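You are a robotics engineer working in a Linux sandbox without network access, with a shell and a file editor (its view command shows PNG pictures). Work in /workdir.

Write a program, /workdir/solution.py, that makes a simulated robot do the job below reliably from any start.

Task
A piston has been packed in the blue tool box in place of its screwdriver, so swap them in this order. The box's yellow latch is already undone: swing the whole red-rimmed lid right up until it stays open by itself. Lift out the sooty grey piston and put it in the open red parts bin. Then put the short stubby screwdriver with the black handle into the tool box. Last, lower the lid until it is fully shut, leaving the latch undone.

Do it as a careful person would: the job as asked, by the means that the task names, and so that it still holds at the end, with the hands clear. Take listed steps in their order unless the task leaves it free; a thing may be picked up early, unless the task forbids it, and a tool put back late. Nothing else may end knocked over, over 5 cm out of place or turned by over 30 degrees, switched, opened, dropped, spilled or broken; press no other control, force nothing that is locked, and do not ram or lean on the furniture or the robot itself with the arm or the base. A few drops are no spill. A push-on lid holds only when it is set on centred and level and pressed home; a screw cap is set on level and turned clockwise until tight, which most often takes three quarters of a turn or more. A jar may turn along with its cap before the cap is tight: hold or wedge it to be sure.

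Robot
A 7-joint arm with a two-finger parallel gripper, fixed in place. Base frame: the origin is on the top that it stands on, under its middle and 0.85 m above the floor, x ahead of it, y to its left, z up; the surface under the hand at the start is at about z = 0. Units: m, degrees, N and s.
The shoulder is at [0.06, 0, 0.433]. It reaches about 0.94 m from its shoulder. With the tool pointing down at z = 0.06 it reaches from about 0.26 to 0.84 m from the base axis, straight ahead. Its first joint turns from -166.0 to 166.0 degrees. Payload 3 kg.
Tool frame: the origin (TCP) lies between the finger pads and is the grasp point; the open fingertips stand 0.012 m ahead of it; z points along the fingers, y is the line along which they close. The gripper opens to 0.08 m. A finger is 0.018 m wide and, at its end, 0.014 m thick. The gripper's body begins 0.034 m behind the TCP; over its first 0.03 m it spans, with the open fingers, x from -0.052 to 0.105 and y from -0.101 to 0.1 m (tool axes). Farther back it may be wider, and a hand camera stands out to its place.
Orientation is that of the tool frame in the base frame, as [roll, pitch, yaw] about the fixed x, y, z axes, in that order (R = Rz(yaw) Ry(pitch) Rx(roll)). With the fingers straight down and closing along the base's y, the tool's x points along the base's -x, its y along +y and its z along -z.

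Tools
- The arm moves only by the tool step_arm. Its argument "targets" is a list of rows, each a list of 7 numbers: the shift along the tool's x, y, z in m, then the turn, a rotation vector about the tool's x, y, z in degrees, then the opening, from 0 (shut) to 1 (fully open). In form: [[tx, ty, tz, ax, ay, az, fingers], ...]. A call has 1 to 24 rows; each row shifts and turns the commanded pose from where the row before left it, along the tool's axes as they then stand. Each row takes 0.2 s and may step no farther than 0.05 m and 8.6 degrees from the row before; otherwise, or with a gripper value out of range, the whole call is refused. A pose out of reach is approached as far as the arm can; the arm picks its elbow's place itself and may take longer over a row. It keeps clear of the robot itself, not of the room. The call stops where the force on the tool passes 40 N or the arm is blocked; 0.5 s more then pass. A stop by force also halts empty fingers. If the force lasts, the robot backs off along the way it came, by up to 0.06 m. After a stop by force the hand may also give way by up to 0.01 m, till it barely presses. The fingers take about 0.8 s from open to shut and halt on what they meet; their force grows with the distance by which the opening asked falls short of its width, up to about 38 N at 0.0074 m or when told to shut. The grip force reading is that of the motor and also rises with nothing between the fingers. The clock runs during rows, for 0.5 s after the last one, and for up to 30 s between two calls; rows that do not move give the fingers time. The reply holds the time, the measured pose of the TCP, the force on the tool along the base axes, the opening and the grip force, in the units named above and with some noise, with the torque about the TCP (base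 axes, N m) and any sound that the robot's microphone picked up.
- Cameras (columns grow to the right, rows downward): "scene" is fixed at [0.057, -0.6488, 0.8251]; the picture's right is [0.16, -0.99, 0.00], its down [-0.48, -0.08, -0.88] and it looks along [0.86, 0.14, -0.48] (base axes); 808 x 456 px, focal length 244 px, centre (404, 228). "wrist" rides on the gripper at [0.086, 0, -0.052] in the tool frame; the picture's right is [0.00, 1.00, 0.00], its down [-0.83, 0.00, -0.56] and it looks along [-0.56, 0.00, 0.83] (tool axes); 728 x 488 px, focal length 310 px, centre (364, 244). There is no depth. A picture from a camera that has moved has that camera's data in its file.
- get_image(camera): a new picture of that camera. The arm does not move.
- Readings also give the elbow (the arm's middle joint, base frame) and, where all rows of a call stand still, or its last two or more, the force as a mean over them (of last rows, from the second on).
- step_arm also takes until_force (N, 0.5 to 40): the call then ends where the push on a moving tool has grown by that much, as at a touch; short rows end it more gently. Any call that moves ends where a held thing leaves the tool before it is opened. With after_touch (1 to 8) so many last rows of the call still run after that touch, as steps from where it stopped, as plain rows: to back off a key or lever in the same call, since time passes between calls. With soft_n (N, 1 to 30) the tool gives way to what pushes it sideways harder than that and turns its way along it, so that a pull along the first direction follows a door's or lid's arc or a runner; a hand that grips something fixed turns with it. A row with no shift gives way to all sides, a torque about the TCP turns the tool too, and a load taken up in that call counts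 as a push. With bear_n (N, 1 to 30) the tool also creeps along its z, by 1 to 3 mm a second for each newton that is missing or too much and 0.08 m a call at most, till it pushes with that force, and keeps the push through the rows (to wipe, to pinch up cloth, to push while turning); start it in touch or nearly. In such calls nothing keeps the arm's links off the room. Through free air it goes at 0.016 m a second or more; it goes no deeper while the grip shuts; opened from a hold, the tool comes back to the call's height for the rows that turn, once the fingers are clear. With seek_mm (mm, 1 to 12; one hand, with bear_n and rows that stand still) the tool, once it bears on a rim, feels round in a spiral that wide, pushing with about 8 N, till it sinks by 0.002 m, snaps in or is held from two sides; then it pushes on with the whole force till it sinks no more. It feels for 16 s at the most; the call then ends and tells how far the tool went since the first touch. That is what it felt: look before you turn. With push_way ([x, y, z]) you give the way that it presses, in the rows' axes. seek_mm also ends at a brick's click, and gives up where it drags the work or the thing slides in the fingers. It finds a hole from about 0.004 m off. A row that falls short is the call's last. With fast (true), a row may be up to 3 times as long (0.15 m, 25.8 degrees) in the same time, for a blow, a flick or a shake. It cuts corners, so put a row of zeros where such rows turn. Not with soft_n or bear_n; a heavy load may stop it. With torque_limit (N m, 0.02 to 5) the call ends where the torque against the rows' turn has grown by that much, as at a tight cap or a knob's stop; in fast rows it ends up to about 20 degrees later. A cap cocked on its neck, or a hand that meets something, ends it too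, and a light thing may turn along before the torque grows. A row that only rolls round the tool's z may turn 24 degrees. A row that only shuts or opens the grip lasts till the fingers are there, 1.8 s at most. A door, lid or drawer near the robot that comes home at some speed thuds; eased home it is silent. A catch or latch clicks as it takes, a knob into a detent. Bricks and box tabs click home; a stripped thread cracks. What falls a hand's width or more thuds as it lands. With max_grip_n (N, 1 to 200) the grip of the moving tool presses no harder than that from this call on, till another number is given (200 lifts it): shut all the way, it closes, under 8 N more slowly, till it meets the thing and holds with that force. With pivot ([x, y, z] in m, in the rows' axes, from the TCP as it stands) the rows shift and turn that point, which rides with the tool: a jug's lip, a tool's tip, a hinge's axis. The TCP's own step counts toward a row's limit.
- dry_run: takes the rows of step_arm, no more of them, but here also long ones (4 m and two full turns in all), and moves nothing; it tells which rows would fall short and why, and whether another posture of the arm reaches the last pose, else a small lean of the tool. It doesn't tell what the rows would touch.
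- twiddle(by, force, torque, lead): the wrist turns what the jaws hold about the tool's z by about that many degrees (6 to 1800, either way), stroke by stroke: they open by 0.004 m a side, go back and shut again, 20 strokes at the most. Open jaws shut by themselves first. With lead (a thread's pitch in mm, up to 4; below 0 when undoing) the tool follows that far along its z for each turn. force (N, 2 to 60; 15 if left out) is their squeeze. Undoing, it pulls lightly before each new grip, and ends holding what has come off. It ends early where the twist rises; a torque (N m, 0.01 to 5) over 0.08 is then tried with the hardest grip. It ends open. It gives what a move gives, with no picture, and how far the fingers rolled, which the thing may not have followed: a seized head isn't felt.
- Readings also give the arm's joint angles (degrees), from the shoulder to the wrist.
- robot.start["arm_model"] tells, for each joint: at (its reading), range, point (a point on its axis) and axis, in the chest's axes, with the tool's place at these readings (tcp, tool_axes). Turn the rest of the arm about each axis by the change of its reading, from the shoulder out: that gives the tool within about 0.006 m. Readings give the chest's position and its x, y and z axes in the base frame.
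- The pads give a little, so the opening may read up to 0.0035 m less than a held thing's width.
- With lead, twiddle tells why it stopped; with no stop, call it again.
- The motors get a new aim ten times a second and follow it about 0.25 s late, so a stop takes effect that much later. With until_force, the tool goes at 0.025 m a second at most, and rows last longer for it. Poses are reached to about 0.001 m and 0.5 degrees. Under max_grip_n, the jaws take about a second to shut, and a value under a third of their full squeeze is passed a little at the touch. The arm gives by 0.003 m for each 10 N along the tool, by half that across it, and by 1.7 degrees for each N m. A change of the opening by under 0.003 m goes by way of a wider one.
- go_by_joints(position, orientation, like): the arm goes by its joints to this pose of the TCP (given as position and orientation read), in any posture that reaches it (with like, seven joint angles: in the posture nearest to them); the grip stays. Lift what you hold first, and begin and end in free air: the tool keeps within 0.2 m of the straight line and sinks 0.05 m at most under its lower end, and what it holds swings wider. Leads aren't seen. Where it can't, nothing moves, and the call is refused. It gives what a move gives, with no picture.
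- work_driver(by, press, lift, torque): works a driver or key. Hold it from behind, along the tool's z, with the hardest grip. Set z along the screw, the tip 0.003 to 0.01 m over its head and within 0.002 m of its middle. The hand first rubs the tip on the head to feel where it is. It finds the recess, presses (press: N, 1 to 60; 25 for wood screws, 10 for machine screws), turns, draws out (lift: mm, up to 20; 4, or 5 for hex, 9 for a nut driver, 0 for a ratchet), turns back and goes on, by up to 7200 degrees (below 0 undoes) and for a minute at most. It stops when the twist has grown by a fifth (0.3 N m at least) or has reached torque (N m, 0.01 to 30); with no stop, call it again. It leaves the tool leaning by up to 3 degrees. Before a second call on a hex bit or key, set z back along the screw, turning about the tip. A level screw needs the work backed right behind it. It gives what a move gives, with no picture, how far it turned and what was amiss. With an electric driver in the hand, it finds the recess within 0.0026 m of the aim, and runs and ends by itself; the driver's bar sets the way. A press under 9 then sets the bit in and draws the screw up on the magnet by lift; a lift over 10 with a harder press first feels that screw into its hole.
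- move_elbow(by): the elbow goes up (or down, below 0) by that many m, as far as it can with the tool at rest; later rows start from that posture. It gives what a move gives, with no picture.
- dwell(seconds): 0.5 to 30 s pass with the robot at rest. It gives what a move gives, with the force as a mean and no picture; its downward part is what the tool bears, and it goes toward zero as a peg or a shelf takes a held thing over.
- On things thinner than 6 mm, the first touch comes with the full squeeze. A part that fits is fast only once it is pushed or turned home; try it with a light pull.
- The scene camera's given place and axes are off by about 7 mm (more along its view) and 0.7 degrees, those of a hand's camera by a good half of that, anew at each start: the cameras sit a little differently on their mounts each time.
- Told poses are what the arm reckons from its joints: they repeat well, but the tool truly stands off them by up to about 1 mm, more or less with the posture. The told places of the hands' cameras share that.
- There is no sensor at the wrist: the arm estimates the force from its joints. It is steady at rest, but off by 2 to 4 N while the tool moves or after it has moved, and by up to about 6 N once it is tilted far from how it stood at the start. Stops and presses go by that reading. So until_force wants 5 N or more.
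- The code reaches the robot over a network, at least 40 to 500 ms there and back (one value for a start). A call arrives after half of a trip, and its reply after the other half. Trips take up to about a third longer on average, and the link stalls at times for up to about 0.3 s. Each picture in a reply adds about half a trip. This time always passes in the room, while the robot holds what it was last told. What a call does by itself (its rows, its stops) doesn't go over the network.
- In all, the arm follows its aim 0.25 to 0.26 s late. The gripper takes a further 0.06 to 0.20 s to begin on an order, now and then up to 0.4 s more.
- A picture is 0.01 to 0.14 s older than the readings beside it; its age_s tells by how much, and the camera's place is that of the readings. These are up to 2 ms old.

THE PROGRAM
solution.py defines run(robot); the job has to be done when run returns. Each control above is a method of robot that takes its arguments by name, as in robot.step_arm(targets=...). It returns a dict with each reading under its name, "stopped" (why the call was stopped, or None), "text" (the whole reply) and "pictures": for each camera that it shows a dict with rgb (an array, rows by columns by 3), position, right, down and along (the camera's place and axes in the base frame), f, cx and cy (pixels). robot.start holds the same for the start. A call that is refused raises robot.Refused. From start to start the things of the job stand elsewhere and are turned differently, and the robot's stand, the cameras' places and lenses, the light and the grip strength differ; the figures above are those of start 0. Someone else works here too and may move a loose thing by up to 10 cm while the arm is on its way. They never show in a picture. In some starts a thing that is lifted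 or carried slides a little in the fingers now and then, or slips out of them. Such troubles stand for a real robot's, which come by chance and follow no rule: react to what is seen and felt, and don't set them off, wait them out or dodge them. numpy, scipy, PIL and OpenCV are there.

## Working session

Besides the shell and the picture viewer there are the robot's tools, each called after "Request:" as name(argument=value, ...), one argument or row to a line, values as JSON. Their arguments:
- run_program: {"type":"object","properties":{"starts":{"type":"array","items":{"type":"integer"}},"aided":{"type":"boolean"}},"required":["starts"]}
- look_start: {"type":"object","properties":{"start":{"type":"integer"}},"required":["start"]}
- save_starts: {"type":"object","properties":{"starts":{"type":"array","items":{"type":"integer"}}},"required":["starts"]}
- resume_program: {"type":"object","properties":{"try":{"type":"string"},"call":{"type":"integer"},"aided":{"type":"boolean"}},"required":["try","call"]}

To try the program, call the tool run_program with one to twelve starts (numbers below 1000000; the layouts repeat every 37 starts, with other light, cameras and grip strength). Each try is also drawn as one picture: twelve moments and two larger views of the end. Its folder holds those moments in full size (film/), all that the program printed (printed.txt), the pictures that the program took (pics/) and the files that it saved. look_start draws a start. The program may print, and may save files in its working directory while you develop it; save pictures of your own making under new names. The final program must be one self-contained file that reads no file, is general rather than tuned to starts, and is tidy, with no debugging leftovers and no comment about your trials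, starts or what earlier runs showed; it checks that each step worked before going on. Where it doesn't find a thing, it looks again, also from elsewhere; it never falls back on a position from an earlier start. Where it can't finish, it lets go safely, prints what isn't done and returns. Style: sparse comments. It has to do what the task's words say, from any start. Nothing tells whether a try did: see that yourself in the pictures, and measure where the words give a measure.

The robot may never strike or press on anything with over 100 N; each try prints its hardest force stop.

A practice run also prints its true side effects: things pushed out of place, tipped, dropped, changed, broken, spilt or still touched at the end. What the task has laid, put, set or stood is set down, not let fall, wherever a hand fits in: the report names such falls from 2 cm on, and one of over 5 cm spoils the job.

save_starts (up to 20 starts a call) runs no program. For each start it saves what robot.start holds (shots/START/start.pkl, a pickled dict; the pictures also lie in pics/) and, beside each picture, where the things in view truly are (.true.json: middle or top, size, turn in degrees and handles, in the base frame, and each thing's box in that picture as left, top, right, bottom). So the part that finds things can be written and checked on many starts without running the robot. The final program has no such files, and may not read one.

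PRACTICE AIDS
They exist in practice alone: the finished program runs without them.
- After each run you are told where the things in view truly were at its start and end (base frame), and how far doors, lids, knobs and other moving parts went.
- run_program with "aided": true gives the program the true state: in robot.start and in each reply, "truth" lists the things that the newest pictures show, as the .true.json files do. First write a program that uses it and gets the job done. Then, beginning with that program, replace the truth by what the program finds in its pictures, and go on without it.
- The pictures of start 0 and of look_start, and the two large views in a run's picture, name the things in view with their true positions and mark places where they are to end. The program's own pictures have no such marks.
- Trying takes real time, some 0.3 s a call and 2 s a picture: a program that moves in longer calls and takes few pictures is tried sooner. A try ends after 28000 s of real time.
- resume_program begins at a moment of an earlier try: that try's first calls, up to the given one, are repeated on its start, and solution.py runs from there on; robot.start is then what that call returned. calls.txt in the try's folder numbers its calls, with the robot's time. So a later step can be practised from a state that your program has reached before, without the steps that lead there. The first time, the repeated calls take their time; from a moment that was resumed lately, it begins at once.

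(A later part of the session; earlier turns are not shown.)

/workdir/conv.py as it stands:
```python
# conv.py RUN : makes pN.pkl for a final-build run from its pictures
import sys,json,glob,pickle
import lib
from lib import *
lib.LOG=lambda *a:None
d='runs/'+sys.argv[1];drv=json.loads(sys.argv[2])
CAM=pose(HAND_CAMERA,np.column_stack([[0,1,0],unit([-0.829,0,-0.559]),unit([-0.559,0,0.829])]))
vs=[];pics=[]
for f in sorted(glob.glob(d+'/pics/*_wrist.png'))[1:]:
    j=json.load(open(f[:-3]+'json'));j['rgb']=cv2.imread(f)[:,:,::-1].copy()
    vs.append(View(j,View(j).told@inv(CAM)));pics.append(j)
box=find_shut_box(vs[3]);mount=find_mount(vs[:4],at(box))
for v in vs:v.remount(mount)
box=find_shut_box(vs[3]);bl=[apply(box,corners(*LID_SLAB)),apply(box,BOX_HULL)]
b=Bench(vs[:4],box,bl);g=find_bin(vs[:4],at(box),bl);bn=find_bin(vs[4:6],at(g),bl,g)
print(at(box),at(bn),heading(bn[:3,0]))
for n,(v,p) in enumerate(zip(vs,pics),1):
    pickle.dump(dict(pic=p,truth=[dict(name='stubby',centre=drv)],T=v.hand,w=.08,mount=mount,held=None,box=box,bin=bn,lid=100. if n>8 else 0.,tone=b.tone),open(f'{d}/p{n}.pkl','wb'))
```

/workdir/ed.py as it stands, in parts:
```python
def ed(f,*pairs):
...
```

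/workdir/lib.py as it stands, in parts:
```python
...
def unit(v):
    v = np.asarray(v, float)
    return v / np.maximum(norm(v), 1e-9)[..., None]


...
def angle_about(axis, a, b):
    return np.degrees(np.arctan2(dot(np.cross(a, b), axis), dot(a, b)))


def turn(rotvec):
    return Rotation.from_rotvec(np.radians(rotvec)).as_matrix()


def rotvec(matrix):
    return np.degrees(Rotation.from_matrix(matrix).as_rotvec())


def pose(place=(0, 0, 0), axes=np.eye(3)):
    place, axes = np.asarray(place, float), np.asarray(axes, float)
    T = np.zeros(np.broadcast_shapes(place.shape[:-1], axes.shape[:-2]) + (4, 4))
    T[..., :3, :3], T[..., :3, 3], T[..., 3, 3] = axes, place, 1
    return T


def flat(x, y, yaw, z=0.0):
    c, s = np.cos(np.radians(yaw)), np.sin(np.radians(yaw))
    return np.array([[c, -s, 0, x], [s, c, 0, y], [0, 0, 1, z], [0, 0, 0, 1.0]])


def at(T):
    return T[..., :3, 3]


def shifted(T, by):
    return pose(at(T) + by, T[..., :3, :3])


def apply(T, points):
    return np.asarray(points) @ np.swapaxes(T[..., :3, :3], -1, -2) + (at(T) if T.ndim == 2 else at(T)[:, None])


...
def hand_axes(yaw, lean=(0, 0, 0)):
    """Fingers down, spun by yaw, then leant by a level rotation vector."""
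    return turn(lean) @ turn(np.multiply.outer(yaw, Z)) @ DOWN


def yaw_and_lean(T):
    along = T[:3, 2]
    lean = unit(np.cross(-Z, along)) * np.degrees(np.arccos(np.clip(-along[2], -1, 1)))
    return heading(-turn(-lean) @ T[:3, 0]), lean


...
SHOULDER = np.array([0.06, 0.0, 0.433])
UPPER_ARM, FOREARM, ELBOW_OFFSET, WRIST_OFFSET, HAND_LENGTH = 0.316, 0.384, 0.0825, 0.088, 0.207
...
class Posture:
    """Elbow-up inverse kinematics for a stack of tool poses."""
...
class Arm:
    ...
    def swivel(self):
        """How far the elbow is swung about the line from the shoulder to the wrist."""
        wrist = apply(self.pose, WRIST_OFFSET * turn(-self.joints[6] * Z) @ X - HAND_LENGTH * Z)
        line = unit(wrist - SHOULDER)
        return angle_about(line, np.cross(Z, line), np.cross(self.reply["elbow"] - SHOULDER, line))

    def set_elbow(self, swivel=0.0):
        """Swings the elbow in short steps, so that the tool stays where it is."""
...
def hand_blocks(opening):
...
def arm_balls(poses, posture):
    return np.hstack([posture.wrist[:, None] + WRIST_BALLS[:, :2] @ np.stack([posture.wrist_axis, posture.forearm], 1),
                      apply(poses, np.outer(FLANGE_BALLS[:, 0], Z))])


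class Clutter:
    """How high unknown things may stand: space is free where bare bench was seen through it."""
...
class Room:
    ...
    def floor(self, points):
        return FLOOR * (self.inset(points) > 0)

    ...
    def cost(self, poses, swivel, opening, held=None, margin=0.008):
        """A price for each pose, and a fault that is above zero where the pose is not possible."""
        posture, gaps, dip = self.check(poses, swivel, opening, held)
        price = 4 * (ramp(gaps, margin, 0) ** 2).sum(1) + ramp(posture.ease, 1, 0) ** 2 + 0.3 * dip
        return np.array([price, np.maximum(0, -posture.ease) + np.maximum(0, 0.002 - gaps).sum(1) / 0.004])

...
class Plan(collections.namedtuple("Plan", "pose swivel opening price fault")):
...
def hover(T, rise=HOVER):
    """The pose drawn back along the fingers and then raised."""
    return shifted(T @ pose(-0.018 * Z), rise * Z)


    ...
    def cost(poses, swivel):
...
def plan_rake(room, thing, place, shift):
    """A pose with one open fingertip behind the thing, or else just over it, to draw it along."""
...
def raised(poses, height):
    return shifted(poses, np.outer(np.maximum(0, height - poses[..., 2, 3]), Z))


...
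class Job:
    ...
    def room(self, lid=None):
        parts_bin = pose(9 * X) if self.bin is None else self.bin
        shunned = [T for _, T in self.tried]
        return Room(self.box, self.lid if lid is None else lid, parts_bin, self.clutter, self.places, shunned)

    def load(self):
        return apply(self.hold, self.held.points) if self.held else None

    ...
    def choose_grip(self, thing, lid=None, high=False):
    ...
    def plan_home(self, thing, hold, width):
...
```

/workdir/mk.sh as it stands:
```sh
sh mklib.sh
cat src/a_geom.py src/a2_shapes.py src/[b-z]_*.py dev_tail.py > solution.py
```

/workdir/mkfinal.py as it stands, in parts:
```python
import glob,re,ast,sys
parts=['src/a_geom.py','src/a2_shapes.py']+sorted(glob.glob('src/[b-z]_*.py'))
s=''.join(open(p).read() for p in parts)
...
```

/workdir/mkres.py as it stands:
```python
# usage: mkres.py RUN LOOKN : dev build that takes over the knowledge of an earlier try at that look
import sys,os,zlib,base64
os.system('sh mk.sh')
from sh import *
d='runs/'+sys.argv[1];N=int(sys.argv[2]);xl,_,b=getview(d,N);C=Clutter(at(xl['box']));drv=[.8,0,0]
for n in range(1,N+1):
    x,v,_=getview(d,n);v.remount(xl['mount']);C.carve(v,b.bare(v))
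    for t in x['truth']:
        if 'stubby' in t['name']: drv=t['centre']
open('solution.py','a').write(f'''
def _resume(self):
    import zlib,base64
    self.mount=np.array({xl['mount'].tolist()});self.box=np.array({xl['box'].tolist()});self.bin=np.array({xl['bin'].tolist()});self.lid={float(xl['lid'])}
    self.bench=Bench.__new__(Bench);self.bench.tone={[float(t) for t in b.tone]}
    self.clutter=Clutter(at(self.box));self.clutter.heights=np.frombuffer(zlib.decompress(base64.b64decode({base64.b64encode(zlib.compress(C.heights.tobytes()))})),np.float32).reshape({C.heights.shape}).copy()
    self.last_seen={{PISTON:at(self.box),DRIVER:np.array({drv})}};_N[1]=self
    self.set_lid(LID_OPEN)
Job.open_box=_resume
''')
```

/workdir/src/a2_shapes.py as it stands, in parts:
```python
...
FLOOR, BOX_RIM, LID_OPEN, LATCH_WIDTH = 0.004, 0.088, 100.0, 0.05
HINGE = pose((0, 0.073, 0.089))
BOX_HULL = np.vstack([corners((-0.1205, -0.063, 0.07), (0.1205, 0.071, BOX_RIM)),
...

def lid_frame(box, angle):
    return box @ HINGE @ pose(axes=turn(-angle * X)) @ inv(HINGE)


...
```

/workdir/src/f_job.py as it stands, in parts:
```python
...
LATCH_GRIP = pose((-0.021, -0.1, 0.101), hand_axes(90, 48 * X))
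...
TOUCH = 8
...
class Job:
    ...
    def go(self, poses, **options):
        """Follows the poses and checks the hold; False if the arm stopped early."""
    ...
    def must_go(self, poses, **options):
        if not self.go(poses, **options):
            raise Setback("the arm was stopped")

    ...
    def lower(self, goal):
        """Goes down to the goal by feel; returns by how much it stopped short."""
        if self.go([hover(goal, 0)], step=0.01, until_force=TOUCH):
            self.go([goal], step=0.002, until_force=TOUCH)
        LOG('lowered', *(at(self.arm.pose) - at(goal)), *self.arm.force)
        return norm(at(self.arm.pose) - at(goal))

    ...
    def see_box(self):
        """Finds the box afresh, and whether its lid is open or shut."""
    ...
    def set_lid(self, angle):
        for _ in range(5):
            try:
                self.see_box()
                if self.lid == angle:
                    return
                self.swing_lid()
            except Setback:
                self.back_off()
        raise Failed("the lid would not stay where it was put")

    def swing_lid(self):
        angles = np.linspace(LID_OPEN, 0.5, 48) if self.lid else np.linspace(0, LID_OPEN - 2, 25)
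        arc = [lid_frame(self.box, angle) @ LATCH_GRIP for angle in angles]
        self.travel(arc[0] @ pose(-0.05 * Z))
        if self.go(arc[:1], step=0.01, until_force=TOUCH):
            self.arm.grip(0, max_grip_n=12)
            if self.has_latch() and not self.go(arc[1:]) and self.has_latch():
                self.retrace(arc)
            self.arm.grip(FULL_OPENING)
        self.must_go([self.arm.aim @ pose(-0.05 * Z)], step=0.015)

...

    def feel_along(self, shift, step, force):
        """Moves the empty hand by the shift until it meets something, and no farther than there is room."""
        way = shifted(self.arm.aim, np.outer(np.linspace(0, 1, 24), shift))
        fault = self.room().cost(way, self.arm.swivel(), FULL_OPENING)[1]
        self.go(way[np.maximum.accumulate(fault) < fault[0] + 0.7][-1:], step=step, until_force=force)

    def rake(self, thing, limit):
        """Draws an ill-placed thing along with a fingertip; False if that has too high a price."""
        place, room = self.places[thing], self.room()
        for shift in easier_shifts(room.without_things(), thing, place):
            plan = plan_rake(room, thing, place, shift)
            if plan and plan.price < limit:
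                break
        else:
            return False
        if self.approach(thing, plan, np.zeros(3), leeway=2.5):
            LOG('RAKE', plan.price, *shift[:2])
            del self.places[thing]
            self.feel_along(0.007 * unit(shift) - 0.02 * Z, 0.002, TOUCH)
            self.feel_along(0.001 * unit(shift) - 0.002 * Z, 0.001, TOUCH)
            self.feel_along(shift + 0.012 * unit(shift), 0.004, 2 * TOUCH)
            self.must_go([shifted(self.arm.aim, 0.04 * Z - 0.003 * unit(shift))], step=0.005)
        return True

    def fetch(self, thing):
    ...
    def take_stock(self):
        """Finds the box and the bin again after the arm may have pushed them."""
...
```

View /workdir/v/m2.png

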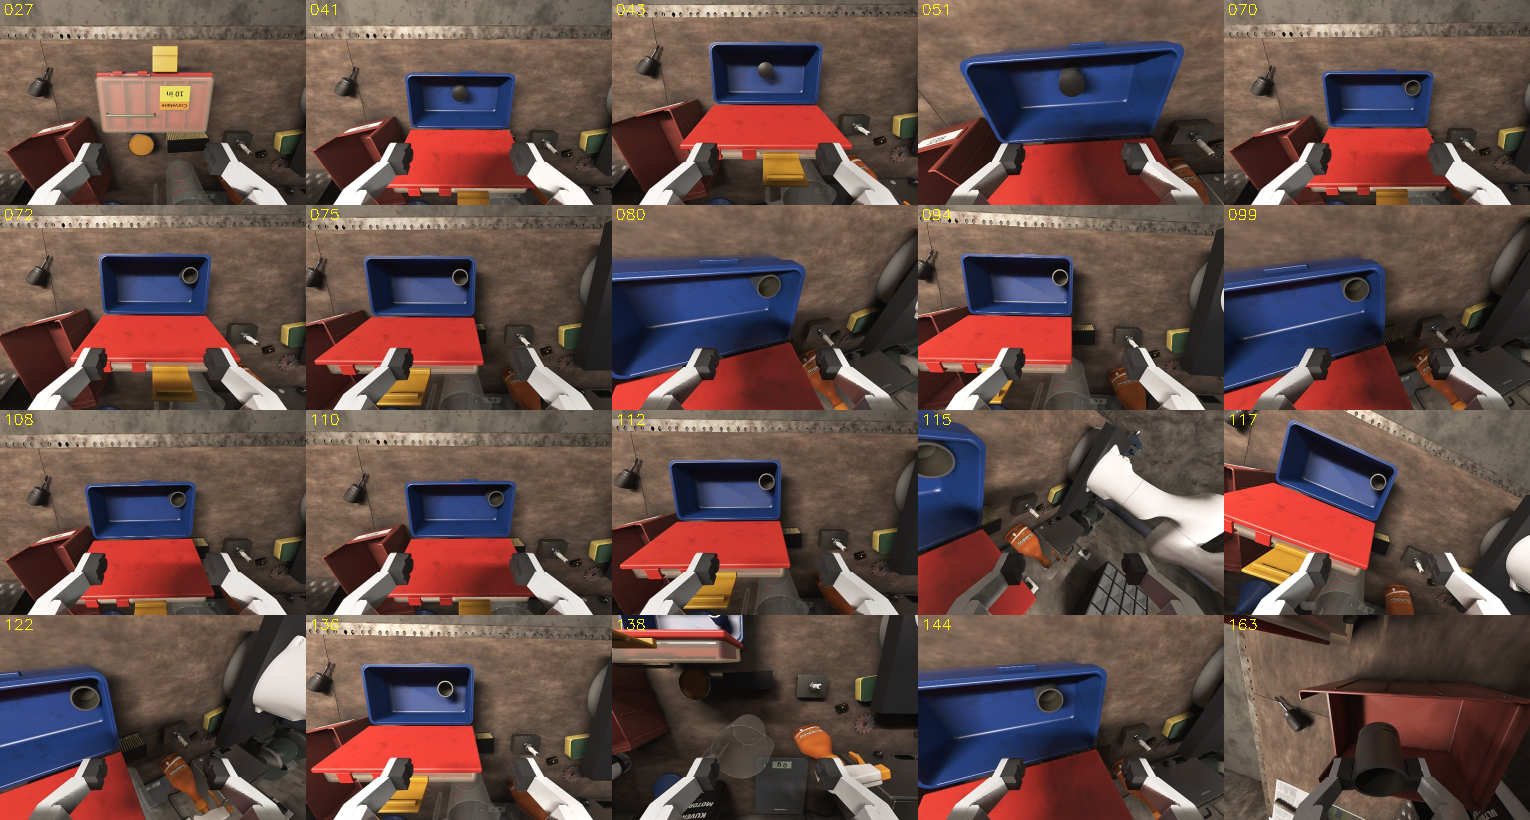

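View /workdir/v/m1.png

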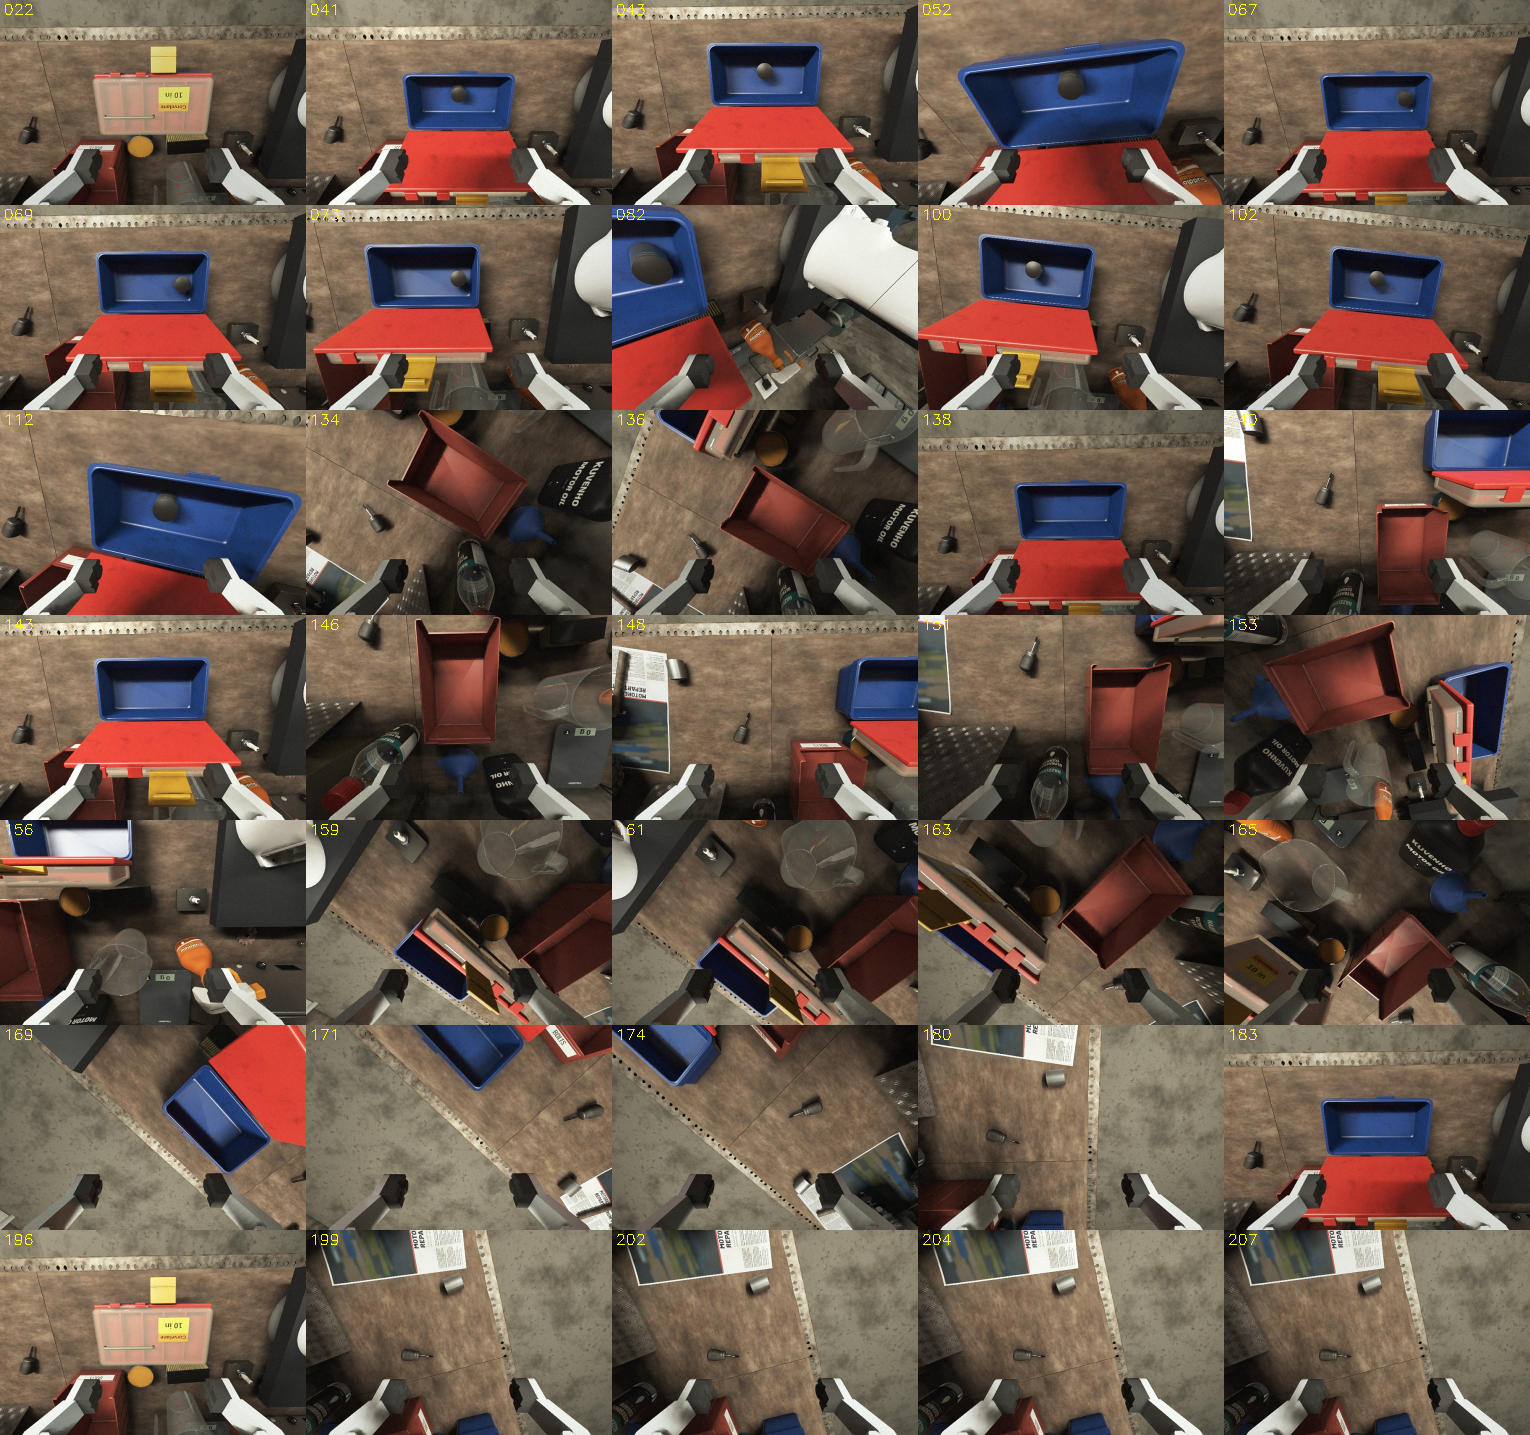

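Request:
resume_program(
  try="069_start290",
  call=65,
)

```text
start 290: the program ran to its end; ended at 208 s after 0 calls; force stops 0; side effects: piston is still touched; piston was dropped, not set down; sooty piston was let fall 9 cm into its place; picture: runs/072_start290/film.png
truly, at the start (base frame, m): tool box lid middle [0.55, 0.004, 0.096], turned to -0.0 degrees (shut 0.0, open 100.0); stubby screwdriver middle [0.864, -0.033, 0.017], turned -124.0 degrees; yellow latch middle [0.529, -0.093, 0.102], turned to 79.8 degrees (shut 0.0, open 80.0); left red clip middle [0.574, -0.066, 0.104], turned to -0.0 degrees (shut 0.0, open 80.0); clear organiser cover middle [0.551, 0.004, 0.118], turned to -0.0 degrees (shut 0.0, open 85.0); right red clip middle [0.624, -0.066, 0.104], turned to -0.0 degrees (shut 0.0, open 80.0); blue tool box middle [0.55, 0.0, 0.044], turned 0.0 degrees
truly, at the end (base frame, m): tool box lid middle [0.551, 0.095, 0.156], turned to 100.0 degrees (shut 0.0, open 100.0); stubby screwdriver middle [0.864, -0.033, 0.017], turned -124.0 degrees; blue tool box middle [0.551, 0.003, 0.044], turned 0.0 degrees; new air filter middle [0.45, 0.15, 0.027], turned 4.0 degrees; clear organiser cover middle [0.553, 0.117, 0.152], turned to 0.4 degrees (shut 0.0, open 85.0); new spark plug middle [0.28, 0.16, 0.044], turned 0.0 degrees; spark plug stand middle [0.28, 0.16, 0.011], turned 0.0 degrees; measuring jug middle [0.47, 0.3, 0.073], turned 20.0 degrees; parts bin middle [0.797, 0.207, 0.063], turned 14.0 degrees; degreaser bottle middle [0.27, 0.3, 0.112], turned 20.0 degrees; brass jet block middle [0.18, 0.22, 0.009], turned 20.0 degrees; degreaser bottle trigger middle [0.241, 0.29, 0.18], turned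 to -0.0 degrees (shut 0.0, open 20.0)
truly, parts that move: tool box lid turns from 0 (shut) to 100 (open) degrees: -0 at the start, -0 to 100 on the way, 100 at the end; yellow latch turns from 0 (shut) to 80 (open) degrees: 79.8 at the start, 79.6 to 80 on the way, 80 at the end; left red clip turns from 0 (shut) to 80 (open) degrees: -0 at the start, -0 to -0 on the way, -0 at the end; clear organiser cover turns from 0 (shut) to 85 (open) degrees: -0 at the start, -0 to 0.4 on the way, 0.4 at the end; right red clip turns from 0 (shut) to 80 (open) degrees: -0 at the start, -0 to -0 on the way, -0 at the end; degreaser bottle trigger turns from 0 (shut) to 20 (open) degrees: -0 at the start, -0 to -0 on the way, -0 at the end
clock: 208.3
position: [0.502, -0.0119, 0.0364]
orientation: [161.1, 1.1, -87.5]
wrist_force: [-0.9, -0.1, 0.2]
wrist_torque: [-0.11, -0.05, -0.1]
grip_width: 0.0798
grip_force: 0.0
joint angles: [-37.0, 47.5, 29.6, 125.3, -42.0, 39.3, -65.7]
elbow: [0.309, -0.1371, 0.5932]
joints allow a turn about the tool's z of: [250.0, -160.0]
chest position: [0.0001, 0.0001, 0.433]
chest axes: [[1.0, 0.0, 0.0], [0.0, 1.0, 0.0], [0.0, 0.0, 1.0]]
```

Request:
resume_program(
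  try="069_start290",
  call=80,
)

```text
start 290: the program ran to its end; ended at 257 s after 0 calls; force stops 0; side effects: tool box is still touched; piston was dropped, not set down; sooty piston was let fall 9 cm into its place; picture: runs/073_start290/film.png
truly, at the start (base frame, m): tool box lid middle [0.55, 0.004, 0.096], turned to -0.0 degrees (shut 0.0, open 100.0); stubby screwdriver middle [0.864, -0.033, 0.017], turned -124.0 degrees; yellow latch middle [0.529, -0.093, 0.102], turned to 79.8 degrees (shut 0.0, open 80.0); left red clip middle [0.574, -0.066, 0.104], turned to -0.0 degrees (shut 0.0, open 80.0); clear organiser cover middle [0.551, 0.004, 0.118], turned to -0.0 degrees (shut 0.0, open 85.0); right red clip middle [0.624, -0.066, 0.104], turned to -0.0 degrees (shut 0.0, open 80.0); blue tool box middle [0.55, 0.0, 0.044], turned 0.0 degrees
truly, at the end (base frame, m): tool box lid middle [0.579, 0.098, 0.156], turned to 100.0 degrees (shut 0.0, open 100.0); sooty piston middle [0.49, -0.013, 0.028], turned -174.0 degrees; stubby screwdriver middle [0.864, -0.033, 0.017], turned -124.0 degrees; blue tool box middle [0.581, 0.007, 0.044], turned 1.0 degrees; clear organiser cover middle [0.58, 0.12, 0.152], turned to 0.4 degrees (shut 0.0, open 85.0); new air filter middle [0.45, 0.15, 0.027], turned 4.0 degrees; new spark plug middle [0.28, 0.16, 0.044], turned 0.0 degrees; spark plug stand middle [0.28, 0.16, 0.011], turned 0.0 degrees; measuring jug middle [0.47, 0.3, 0.073], turned 20.0 degrees; parts bin middle [0.797, 0.207, 0.063], turned 14.0 degrees; degreaser bottle middle [0.27, 0.3, 0.112], turned 20.0 degrees; brass jet block middle [0.18, 0.22, 0.009], turned 20.0 degrees; degreaser bottle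 trigger middle [0.241, 0.29, 0.18], turned to -0.0 degrees (shut 0.0, open 20.0); sponge middle [0.1, 0.16, 0.016]
truly, parts that move: tool box lid turns from 0 (shut) to 100 (open) degrees: -0 at the start, -0 to 100 on the way, 100 at the end; yellow latch turns from 0 (shut) to 80 (open) degrees: 79.8 at the start, 79.8 to 79.8 on the way, 79.8 at the end; left red clip turns from 0 (shut) to 80 (open) degrees: -0 at the start, -0 to -0 on the way, -0 at the end; clear organiser cover turns from 0 (shut) to 85 (open) degrees: -0 at the start, -0 to 0.4 on the way, 0.4 at the end; right red clip turns from 0 (shut) to 80 (open) degrees: -0 at the start, -0 to -0 on the way, -0 at the end; degreaser bottle trigger turns from 0 (shut) to 20 (open) degrees: -0 at the start, -0 to -0 on the way, -0 at the end
clock: 257.1
position: [0.5004, -0.0109, 0.089]
orientation: [160.9, -0.2, -90.7]
wrist_force: [1.4, -1.0, 1.2]
wrist_torque: [0.0, 0.08, -0.19]
grip_width: 0.0637
grip_force: 0.0
joint angles: [-40.9, 39.8, 35.0, 129.5, -37.3, 43.1, -64.8]
elbow: [0.283, -0.1311, 0.6322]
joints allow a turn about the tool's z of: [250.0, -160.0]
chest position: [0.0001, 0.0001, 0.433]
chest axes: [[1.0, 0.0, 0.0], [0.0, 1.0, 0.0], [0.0, 0.0, 1.0]]
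stopped in row 11: the force on the tool changed by as much as was asked; the commanded pose now lies on the row's line, as far along as the tool got
```

Request:
resume_program(
  try="069_start290",
  call=68,
)

```text
start 290: the program ran to its end; ended at 213 s after 0 calls; force stops 0; side effects: tool box is still touched; piston was dropped, not set down; sooty piston was let fall 9 cm into its place; picture: runs/074_start290/film.png
truly, at the start (base frame, m): tool box lid middle [0.55, 0.004, 0.096], turned to -0.0 degrees (shut 0.0, open 100.0); stubby screwdriver middle [0.864, -0.033, 0.017], turned -124.0 degrees; yellow latch middle [0.529, -0.093, 0.102], turned to 79.8 degrees (shut 0.0, open 80.0); left red clip middle [0.574, -0.066, 0.104], turned to -0.0 degrees (shut 0.0, open 80.0); clear organiser cover middle [0.551, 0.004, 0.118], turned to -0.0 degrees (shut 0.0, open 85.0); right red clip middle [0.624, -0.066, 0.104], turned to -0.0 degrees (shut 0.0, open 80.0); blue tool box middle [0.55, 0.0, 0.044], turned 0.0 degrees
truly, at the end (base frame, m): tool box lid middle [0.579, 0.098, 0.155], turned to 100.0 degrees (shut 0.0, open 100.0); stubby screwdriver middle [0.864, -0.033, 0.017], turned -124.0 degrees; blue tool box middle [0.581, 0.007, 0.044], turned 1.0 degrees; new air filter middle [0.45, 0.15, 0.027], turned 4.0 degrees; clear organiser cover middle [0.58, 0.12, 0.152], turned to 0.4 degrees (shut 0.0, open 85.0); new spark plug middle [0.28, 0.16, 0.044], turned 0.0 degrees; spark plug stand middle [0.28, 0.16, 0.011], turned 0.0 degrees; measuring jug middle [0.47, 0.3, 0.073], turned 20.0 degrees; parts bin middle [0.797, 0.207, 0.063], turned 14.0 degrees; degreaser bottle middle [0.27, 0.3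, 0.112], turned 20.0 degrees; brass jet block middle [0.18, 0.22, 0.009], turned 20.0 degrees; degreaser bottle trigger middle [0.241, 0.29, 0.18], turned to -0.0 degrees (shut 0.0, open 20.0)
truly, parts that move: tool box lid turns from 0 (shut) to 100 (open) degrees: -0 at the start, -0 to 100 on the way, 100 at the end; yellow latch turns from 0 (shut) to 80 (open) degrees: 79.8 at the start, 79.8 to 79.8 on the way, 79.8 at the end; left red clip turns from 0 (shut) to 80 (open) degrees: -0 at the start, -0 to -0 on the way, -0 at the end; clear organiser cover turns from 0 (shut) to 85 (open) degrees: -0 at the start, -0 to 0.4 on the way, 0.4 at the end; right red clip turns from 0 (shut) to 80 (open) degrees: -0 at the start, -0 to -0 on the way, -0 at the end; degreaser bottle trigger turns from 0 (shut) to 20 (open) degrees: -0 at the start, -0 to -0 on the way, -0 at the end
clock: 213.2
position: [0.5353, -0.008, 0.0328]
orientation: [161.6, 0.9, -87.6]
wrist_force: [-5.6, -1.7, 6.1]
wrist_torque: [-0.14, -0.61, -0.12]
grip_width: 0.0789
grip_force: 0.0
joint angles: [-35.7, 51.0, 30.5, 118.9, -41.7, 42.5, -66.0]
elbow: [0.32, -0.1351, 0.5772]
joints allow a turn about the tool's z of: [250.0, -150.0]
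chest position: [0.0001, 0.0001, 0.433]
chest axes: [[1.0, 0.0, 0.0001], [0.0, 1.0, 0.0], [-0.0001, 0.0, 1.0]]
```

```bash
cd /workdir; cp -r src src_bak8; sh mk.sh; cat > t_dls.py <<'E'
import lib,pickle,glob
from lib import *
lib.LOG=lambda *a:None
s=pickle.load(open(sorted(glob.glob('shots/*/start.pkl'))[0],'rb'));m=s['arm_model']
J=m['joints'] if 'joints' in m else None
q0=np.array([j['at'] for j in J]);P=np.array([j['point'] for j in J]);A=np.array([j['axis'] for j in J])
T0=pose(m['tcp'],np.array(m['tool_axes']).T)
def fk(q):
    T=np.eye(4);ps=[];ax=[]
    for p,a,d in zip(P,A,q-q0):
        ps.append(apply(T,p));ax.append(T[:3,:3]@a)
        T=T@pose(p,turn(unit(a)*d))@pose(-p)
    T=T@T0
    Jm=np.vstack([np.cross(ax,at(T)-np.array(ps)).T,np.array(ax).T])
    return shifted(T,0.433*Z),Jm,np.array(ps)+0.433*Z
def swv(q):
    T,_,ps=fk(q)
    wrist = apply(T, WRIST_OFFSET * turn(-q[6] * Z) @ X - HAND_LENGTH * Z);line=unit(wrist-SHOULDER)
    return angle_about(line, np.cross(Z, line), np.cross(ps[3] - SHOULDER, line))
def track(q,G,n=30):
    q=np.array(q,float);S=fk(q)[0]
    for t in np.linspace(0,1,n)[1:]:
        H=pose(at(S)+t*(at(G)-at(S)),turn(t*rotvec(G[:3,:3]@S[:3,:3].T))@S[:3,:3])
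        for _ in range(3):
            T,Jm,_=fk(q);e=np.r_[at(H)-at(T),np.radians(rotvec(H[:3,:3]@T[:3,:3].T))]
            q+=np.degrees(Jm.T@np.linalg.solve(Jm@Jm.T+1e-5*np.eye(6),e))
    return q
if __name__=='__main__':
    q=np.array([66.1,-10.3,-67.4,160.9,-17.8,52.5,-72.1]);T=fk(q)[0];print(at(T),swv(q))
    for z in (0.18,0.16,0.14,0.12,0.1,0.0716):
        r=track(q,shifted(T,(z-T[2,3])*Z));print(z,r.round(1),swv(r).round(1))
    print(swv(np.array([47.8,33.3,-32.5,153.6,38.5,32.1,-111.9])))
E
python t_dls.py
```

```text
Traceback (most recent call last):
  File "/workdir/t_dls.py", line 6, in <module>
    q0=np.array([j['at'] for j in J]);P=np.array([j['point'] for j in J]);A=np.array([j['axis'] for j in J])
                                  ^
TypeError: 'NoneType' object is not iterable
```

```bash
cd /workdir; python -c "
import pickle,glob
s=pickle.load(open(sorted(glob.glob('shots/*/start.pkl'))[0],'rb'));print(str(s['arm_model'])[:1200])"
```

```text
{'at': [42.89, -15.55, 2.04, 130.76, 0.58, 64.76, 44.53], 'range': [[-164.0, 164.0], [-99.0, 99.0], [-164.0, 164.0], [6.0, 174.0], [-164.0, 164.0], [-33.0, 179.0], [-209.0, 119.0]], 'point': [[0.06, 0.0, 0.0], [0.06, 0.0, 0.0], [-0.0021, -0.0577, 0.3045], [0.0541, -0.0014, 0.3266], [0.3259, 0.2678, 0.2376], [0.3259, 0.2678, 0.2376], [0.3886, 0.3296, 0.1307]], 'axis': [[0.0, 0.0, 1.0], [-0.6806, 0.7327, 0.0], [-0.1964, -0.1824, 0.9634], [-0.7053, 0.7088, -0.0096], [0.6442, 0.6353, -0.426], [-0.7023, 0.7119, -0.0005], [0.0006, -0.0001, -1.0]], 'slides': [False, False, False, False, False, False, False], 'tcp': [0.3887, 0.3296, 0.0307], 'tool_axes': [[-1.0, -0.0014, -0.0006], [-0.0014, 1.0, -0.0001], [0.0006, -0.0001, -1.0]]}
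```

```bash
cd /workdir; sed -i "s/^J=m.*//; s/^q0=.*/q0=np.array(m['at']);P=np.array(m['point']);A=np.array(m['axis'])/" t_dls.py; python t_dls.py; cat t.py | head -40
```

```text
[ 0.32680232 -0.00133572  0.20922789] 9.499000166242254
0.18 [ 71.6   4.7 -68.  161.2   0.6  44.6 -85.9] -4.4
0.16 [ 66.6  13.1 -59.4 160.4  12.7  41.6 -94.6] -11.4
0.14 [  61.4   18.8  -51.6  159.3   20.8   39.3 -100.1] -15.1
0.12 [  56.8   23.6  -45.1  157.8   27.    37.1 -104.2] -17.3
0.1 [  52.7   27.9  -39.5  156.2   32.1   35.1 -107.5] -18.7
0.0716 [  47.8   33.6  -32.9  153.6   38.    32.4 -111.4] -19.6
-19.18270664403312
import lib,lib_old,pickle,time,numpy as np
for L in (lib,):
  L.LOG=lambda *a:None
  print(L.__name__)
  for bx in (.55,.45):
    J=L.Job.__new__(L.Job);J.box=L.flat(bx,.002,0);J.bin=L.flat(bx+.29,.17,93);J.lid=100.;J.places={};J.tried=[]
    J.clutter=L.Clutter(L.at(J.box));J.clutter.heights[:]=0
    def rep(name,p):
        g=[(J.room().solid.gap(lib.arm_balls(p.pose[None],L.Posture(p.pose,p.swivel+d)))-L.BALL_RADII).min() for d in (-14,-7,0,8)]
        print(bx,name,'price %.2f fault %.2f sw %.0f'%(p.price,p.fault,p.swivel),np.round(L.at(p.pose),3),round(L.yaw_and_lean(p.pose)[0]),np.round(L.yaw_and_lean(p.pose)[1][:2]),'gaps',np.round(g,3),'J6 %.0f %.0f'%tuple(L.Posture(np.array([p.pose,L.hover(p.pose)]),p.swivel).joints[:,5]))
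    hold=L.inv(L.pose((0,0,.0185),L.hand_axes(0)))@L.pose((0,0,.0165))
    t=time.time()
    for k in range(5): rep('driver',J.plan_home(L.DRIVER,hold,.035))
    for dx,dy in ((0,-.01),(0,-.01),(-.03,-.02),(.03,0),(-.045,.02),(.05,-.03)):
        J.places={L.PISTON:L.flat(bx+dx,dy,0,.004)@L.PISTON.rests[0][0]}
        rep('piston',J.choose_grip(L.PISTON))
    print(time.time()-t)
```

```bash
cd /workdir; cat > solution.py <<'E'
def run(robot):
    r = robot.get_image(camera='scene')
    for t in r['truth']+robot.get_image(camera='wrist')['truth']:
        if 'latch' in t['name'] or 'tool box' in t['name']: print(t)
E
```

```text
(no output)
```

Request:
resume_program(
  try="069_start296",
  call=78,
  aided=true,
)

```text
start 296: the program ran to its end; ended at 201 s after 2 calls; force stops 0; side effects: piston was dropped, not set down; sooty piston was let fall 5 cm into its place; picture: runs/075_start296/film.png
truly, at the start (base frame, m): tool box lid middle [0.45, 0.004, 0.096], turned to -0.0 degrees (shut 0.0, open 100.0); stubby screwdriver middle [0.865, 0.122, 0.017], turned 158.0 degrees; yellow latch middle [0.429, -0.093, 0.102], turned to 79.8 degrees (shut 0.0, open 80.0); left red clip middle [0.474, -0.066, 0.104], turned to -0.0 degrees (shut 0.0, open 80.0); right red clip middle [0.524, -0.066, 0.104], turned to -0.0 degrees (shut 0.0, open 80.0); clear organiser cover middle [0.451, 0.004, 0.118], turned to -0.0 degrees (shut 0.0, open 85.0)
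truly, at the end (base frame, m): tool box lid middle [0.461, 0.09, 0.156], turned to 100.0 degrees (shut 0.0, open 100.0); sooty piston middle [0.399, -0.005, 0.024], turned 91.0 degrees; stubby screwdriver middle [0.865, 0.122, 0.017], turned 158.0 degrees; blue tool box top [0.461, 0.002, 0.004], turned 0.0 degrees; yellow latch middle [0.441, 0.098, 0.247], turned to 43.6 degrees (shut 0.0, open 80.0); right red clip middle [0.536, 0.11, 0.222], turned to 0.1 degrees (shut 0.0, open 80.0); clear organiser cover middle [0.463, 0.112, 0.152], turned to 0.4 degrees (shut 0.0, open 85.0); blue tool box middle [0.461, -0.002, 0.044], turned 0.0 degrees; new air filter middle [0.35, 0.15, 0.027], turned 4.0 degrees; measuring jug middle [0.37, 0.3, 0.073], turned 20.0 degrees; new spark plug middle [0.18, 0.16, 0.044], turned 0.0 degrees; spark plug stand middle [0.18, 0.16, 0.011], turned 0.0 degrees; degreaser bottle middle [0.17, 0.3, 0.112], turned 20.0 degrees
truly, parts that move: tool box lid turns from 0 (shut) to 100 (open) degrees: -0 at the start, -0 to 100 on the way, 100 at the end; yellow latch turns from 0 (shut) to 80 (open) degrees: 79.8 at the start, 43.6 to 79.8 on the way, 43.6 at the end; left red clip turns from 0 (shut) to 80 (open) degrees: -0 at the start, -0 to -0 on the way, -0 at the end; right red clip turns from 0 (shut) to 80 (open) degrees: -0 at the start, -0 to 0.1 on the way, 0.1 at the end; clear organiser cover turns from 0 (shut) to 85 (open) degrees: -0 at the start, -0 to 0.4 on the way, 0.4 at the end
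{'name': 'tool box lid', 'centre': [0.461, 0.09, 0.156], 'handles': [[0.551, 0.099, 0.222]], 'moves': 'turns', 'axis': [-1.0, 0.0, 0.0], 'pivot': [0.461, 0.071, 0.089], 'now': 100.0, 'shut_open': [0.0, 100.0]}
{'name': 'blue tool box', 'top': [0.461, 0.002, 0.004], 'size': [0.21, 0.1], 'yaw': 0.0}
{'name': 'yellow latch', 'centre': [0.441, 0.098, 0.247], 'handles': [[0.441, 0.087, 0.262]], 'moves': 'turns', 'axis': [-1.0, 0.0, 0.0], 'pivot': [0.441, 0.11, 0.226], 'now': 43.6, 'shut_open': [0.0, 80.0]}
{'name': 'blue tool box', 'centre': [0.461, -0.002, 0.044], 'size': [0.24, 0.137, 0.088], 'yaw': 0.0, 'tilt': 0, 'foot_top_z': [0.0, 0.088]}
{'name': 'tool box lid', 'centre': [0.461, 0.09, 0.156], 'handles': [[0.551, 0.099, 0.222]], 'moves': 'turns', 'axis': [-1.0, 0.0, 0.0], 'pivot': [0.461, 0.071, 0.089], 'now': 100.0, 'shut_open': [0.0, 100.0]}
{'name': 'blue tool box', 'top': [0.461, 0.002, 0.004], 'size': [0.21, 0.1], 'yaw': 0.0}
{'name': 'yellow latch', 'centre': [0.441, 0.098, 0.247], 'handles': [[0.441, 0.087, 0.262]], 'moves': 'turns', 'axis': [-1.0, 0.0, 0.0], 'pivot': [0.441, 0.11, 0.226], 'now': 43.6, 'shut_open': [0.0, 80.0]}
{'name': 'blue tool box', 'centre': [0.461, -0.002, 0.044], 'size': [0.24, 0.137, 0.088], 'yaw': 0.0, 'tilt': 0, 'foot_top_z': [0.0, 0.088]}
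```

```bash
cd /workdir; cat > t_dls2.py <<'E'
from t_dls import *
import sys
L=lib
def sim(p,stages,tol=10):
    q=Posture(hover(p.pose),p.swivel).joints[0];out=[]
    for r in stages:
        q=track(q,hover(p.pose,r),10);out.append(round(swv(q)))
        if abs(swv(q)-p.swivel)>tol: q=Posture(hover(p.pose,r),p.swivel).joints[0]
    q=track(track(q,hover(p.pose,0),20),p.pose,4)
    return out,swv(q)
for bx in (.55,.5,.45):
    J=L.Job.__new__(L.Job);J.box=L.flat(bx,.002,0);J.bin=L.flat(bx+.29,.17,93);J.lid=100.;J.places={};J.tried=[]
    J.clutter=L.Clutter(L.at(J.box));J.clutter.heights[:]=0
    def rep(name,p):
        g=lambda s:(J.room().solid.gap(lib.arm_balls(p.pose[None],L.Posture(p.pose,s)))-L.BALL_RADII).min()
        a=sim(p,[])[1];o,b=sim(p,[.08,.045])
        print(bx,name,'price %.2f fault %.2f sw %.0f'%(p.price,p.fault,p.swivel),np.round(L.at(p.pose),3),np.round(L.yaw_and_lean(p.pose)[1][:2]),'plain %.0f %.3f'%(a,g(a)),'staged',o,'%.0f %.3f'%(b,g(b)))
    hold=L.inv(L.pose((0,0,.0185),L.hand_axes(0)))@L.pose((0,0,.0165))
    rep('driver',J.plan_home(L.DRIVER,hold,.035))
    for dx,dy in ((0,-.01),(-.03,-.02),(.03,0),(-.055,.0),(.05,-.03)):
        J.places={L.PISTON:L.flat(bx+dx,dy,0,.004)@L.PISTON.rests[0][0]}
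        rep('piston',J.choose_grip(L.PISTON))
    for dx,dy in ((-.065,0),(-.085,-.02),(.08,0)):
        J.places={L.PISTON:L.flat(bx+dx,dy,90,.004)@L.PISTON.rests[1][0]}
        rep('rake',plan_rake(J.room(),PISTON,J.places[PISTON],-dx*X*.6))
E
python t_dls2.py
```

```text
0.55 driver price 0.23 fault 0.00 sw 13 [ 0.55  -0.019  0.022] [-6.  2.] plain 11 0.028 staged [13, 13] 11 0.028
0.55 piston price 0.26 fault 0.00 sw 19 [ 0.55  -0.01   0.037] [-1.  1.] plain 19 0.038 staged [20, 20] 19 0.038
0.55 piston price 1.95 fault 0.00 sw 19 [ 0.52  -0.02   0.038] [-0. 15.] plain 22 0.031 staged [21, 22] 22 0.031
0.55 piston price 2.65 fault 0.00 sw 23 [ 0.58  -0.001  0.04 ] [ -7. -14.] plain 29 0.022 staged [25, 26] 29 0.022
0.55 piston price 3.23 fault 0.00 sw 26 [ 0.496 -0.     0.039] [-0. 18.] plain 29 0.034 staged [27, 28] 29 0.034
0.55 piston price 4.40 fault 0.00 sw 16 [ 0.599 -0.029  0.04 ] [-13. -19.] plain 22 0.030 staged [18, 20] 23 0.030
0.55 rake price 2.19 fault 0.00 sw 15 [ 0.416 -0.     0.069] [ 0. 26.] plain 24 0.039 staged [20, 22] 24 0.039
0.55 rake price 14.43 fault 0.00 sw 0 [ 0.406 -0.019  0.071] [-9. 13.] plain -3 0.041 staged [0, -1] -3 0.041
0.55 rake price 11.08 fault 0.00 sw 16 [0.691 0.001 0.072] [ -9. -16.] plain 14 0.020 staged [16, 15] 14 0.020
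0.5 driver price 0.26 fault 0.00 sw 15 [ 0.498 -0.019  0.023] [-6.  3.] plain 17 0.029 staged [17, 18] 17 0.029
0.5 piston price 0.30 fault 0.00 sw 22 [ 0.5   -0.01   0.036] [-1.  1.] plain 25 0.039 staged [24, 25] 25 0.039
0.5 piston price 1.93 fault 0.00 sw 17 [ 0.47  -0.02   0.038] [-0. 15.] plain 21 0.031 staged [20, 21] 21 0.031
0.5 piston price 3.99 fault 0.00 sw 50 [ 0.53  -0.     0.038] [ 12. -18.] plain 57 0.023 staged [51, 53] 57 0.023
0.5 piston price 3.18 fault 0.00 sw 22 [0.446 0.    0.039] [-0. 19.] plain 27 0.035 staged [25, 26] 27 0.035
0.5 piston price 4.61 fault 0.00 sw 15 [ 0.549 -0.029  0.04 ] [-14. -19.] plain 25 0.025 staged [19, 21] 25 0.025
0.5 rake price 2.25 fault 0.00 sw 0 [ 0.369 -0.008  0.075] [16. 33.] plain 1 0.024 staged [0, 0] 1 0.024
0.5 rake price 14.78 fault 0.00 sw 7 [ 0.359 -0.019  0.076] [-4. 21.] plain -17 -0.016 staged [-8, 13] 17 0.051
0.5 rake price 10.84 fault 0.00 sw 21 [0.643 0.001 0.069] [ -5. -12.] plain 21 0.029 staged [21, 21] 21 0.029
0.45 driver price 0.28 fault 0.00 sw 18 [ 0.449 -0.019  0.023] [-6.  3.] plain 25 0.028 staged [21, 23] 25 0.028
0.45 piston price 0.33 fault 0.00 sw 25 [ 0.45  -0.01   0.037] [-1.  0.] plain 31 0.039 staged [27, 28] 31 0.039
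0.45 piston price 1.91 fault 0.00 sw 14 [ 0.42  -0.02   0.038] [-0. 15.] plain 20 0.031 staged [18, 20] 20 0.031
0.45 piston price 4.52 fault 0.00 sw 17 [ 0.48  -0.001  0.043] [ -9. -11.] plain 32 0.018 staged [23, 27] 32 0.018
0.45 piston price 3.13 fault 0.00 sw 19 [0.396 0.    0.039] [ 0. 19.] plain 25 0.035 staged [22, 24] 25 0.035
0.45 piston price 4.49 fault 0.00 sw 8 [ 0.5   -0.029  0.039] [-14. -21.] plain 20 0.025 staged [12, 15] 20 0.025
0.45 rake price 2.27 fault 0.00 sw 13 [ 0.316 -0.002  0.068] [ 0. 26.] plain -21 -0.038 staged [-13, 19] 22 0.041
0.45 rake price 5.70 fault 0.00 sw 12 [ 0.307 -0.018  0.08 ] [-7. 38.] plain 27 0.042 staged [19, 24] 15 0.038
0.45 rake price 10.65 fault 0.00 sw 27 [0.593 0.    0.066] [-0. -9.] plain 28 0.040 staged [28, 28] 28 0.040
```

```bash
cd /workdir; cat > e.py <<'E'
from ed import ed
ed('f_job.py',
'''        if self.go([hover(goal, 0)], step=0.01, until_force=TOUCH):
            self.go([goal], step=0.002, until_force=TOUCH)
''',
'''        swivel, free = self.arm.swivel(), True
        # The elbow changes sides where the upper arm passes the vertical.
        if self.arm.joints[1] < 5:
            free = self.go([hover(goal, 0.065)], step=0.01, until_force=TOUCH)
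            if free:
                self.arm.set_elbow(swivel)
        if free and self.go([hover(goal, 0)], step=0.01, until_force=TOUCH):
            self.go([goal], step=0.002, until_force=TOUCH)
''',
"LOG('lowered', *(at(self.arm.pose) - at(goal)), *self.arm.force)",
"LOG('lowered', *(at(self.arm.pose) - at(goal)), *self.arm.force, swivel, self.arm.swivel())",
'''        for _ in range(5):
            try:
                self.see_box()
                if self.lid == angle:
                    return
                self.swing_lid()
''',
'''        for knocked in (0, 0, 30, 55, 0, 0, 0):
            try:
                self.see_box()
                if self.lid == angle:
                    return
                self.swing_lid(knocked if self.lid else 0)
''',
'''    def swing_lid(self):
        angles = np.linspace(LID_OPEN, 0.5, 48) if self.lid else np.linspace(0, LID_OPEN - 2, 25)
        arc = [lid_frame(self.box, angle) @ LATCH_GRIP for angle in angles]
''',
'''    def swing_lid(self, knocked):
        """Swings the lid by the latch, which is first turned back by as much as it may have been knocked."""
        angles = np.linspace(LID_OPEN, 0.5, 48) if self.lid else np.linspace(0, LID_OPEN - 2, 25)
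        arc = [lid_frame(self.box, self.lid) @ hinged(LATCH_HINGE, by) @ LATCH_GRIP for by in range(knocked, 0, -5)]
        arc += [lid_frame(self.box, angle) @ LATCH_GRIP for angle in angles]
''',
('    def feel_along(', '    def rake('),
'''    def feel_along(self, shift, step, force):
        """Moves the empty hand by the shift until it meets something, off the floor and no farther than there is room."""
        room, start = self.room(), self.arm.aim
        height = apply(start, hand_blocks(FULL_OPENING).corners)[:, 2].min() - room.floor(at(start))
        way = shifted(start, np.outer(np.linspace(0, 1, 24), shift))
        way = raised(way, start[2, 3] - max(0, height - 0.002))
        fault = room.cost(way, self.arm.swivel(), FULL_OPENING)[1]
        self.go(way[np.maximum.accumulate(fault) < max(fault[0] + 0.2, 0.7)][-1:], step=step, until_force=force)

''',
'''            self.must_go([shifted(self.arm.aim, 0.04 * Z - 0.003 * unit(shift))], step=0.005)
''',
'''            self.must_go([shifted(self.arm.aim, 0.04 * Z - 0.003 * unit(shift))], step=0.005)
            self.take_stock()
''')
ed('a2_shapes.py',
'HINGE = pose((0, 0.073, 0.089))', 'LID_HINGE, LATCH_HINGE = pose((0, 0.073, 0.089)), pose((0, -0.069, 0.104))',
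'''def lid_frame(box, angle):
    return box @ HINGE @ pose(axes=turn(-angle * X)) @ inv(HINGE)
''',
'''def hinged(hinge, angle):
    return hinge @ pose(axes=turn(angle * X)) @ inv(hinge)


def lid_frame(box, angle):
    return box @ hinged(LID_HINGE, -angle)
''')
E
cat ed.py; python e.py; grep -n "HINGE" src/*.py; grep -n -A14 "def feel_along" src/f_job.py
```

```text
def ed(f,*pairs):
    p='/workdir/src/'+f;s=open(p).read()
    for a,b in zip(pairs[::2],pairs[1::2]):
        if isinstance(a,tuple):
            i=s.index(a[0]);j=s.index(a[1],i+1) if a[1] else len(s);s=s[:i]+b+s[j:]
        else:
            assert a in s,a
            s=s.replace(a,b)
    open(p,'w').write(s)
src/a2_shapes.py:19:LID_HINGE, LATCH_HINGE = pose((0, 0.073, 0.089)), pose((0, -0.069, 0.104))
src/a2_shapes.py:32:    return box @ hinged(LID_HINGE, -angle)
src/f_job.py:267:        arc = [lid_frame(self.box, self.lid) @ hinged(LATCH_HINGE, by) @ LATCH_GRIP for by in range(knocked, 0, -5)]
425:    def feel_along(self, shift, step, force):
426-        """Moves the empty hand by the shift until it meets something, off the floor and no farther than there is room."""
427-        room, start = self.room(), self.arm.aim
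428-        height = apply(start, hand_blocks(FULL_OPENING).corners)[:, 2].min() - room.floor(at(start))
429-        way = shifted(start, np.outer(np.linspace(0, 1, 24), shift))
430-        way = raised(way, start[2, 3] - max(0, height - 0.002))
431-        fault = room.cost(way, self.arm.swivel(), FULL_OPENING)[1]
432-        self.go(way[np.maximum.accumulate(fault) < max(fault[0] + 0.2, 0.7)][-1:], step=step, until_force=force)
433-
434-    def rake(self, thing, limit):
435-        """Draws an ill-placed thing along with a fingertip; False if that has too high a price."""
436-        place, room = self.places[thing], self.room()
437-        for shift in easier_shifts(room.without_things(), thing, place):
438-            plan = plan_rake(room, thing, place, shift)
439-            if plan and plan.price < limit:
```

```bash
cd /workdir; cat > e.py <<'E'
from ed import ed
ed('f_job.py','< max(fault[0] + 0.2, 0.7)]','< fault[0] + 0.7]')
E
python e.py; sh mk.sh; python conv.py 069_start296 '[0.865,0.122,0]'; python conv.py 069_start290 '[0.864,-0.033,0]'; python mkres.py 069_start296 14
```

```text
[0.452 0.001 0.   ] [0.752   0.26384 0.     ] -86.84000000000002
[0.55168 0.001   0.     ] [0.7967353  0.21128972 0.        ] 14.239999999999998
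```

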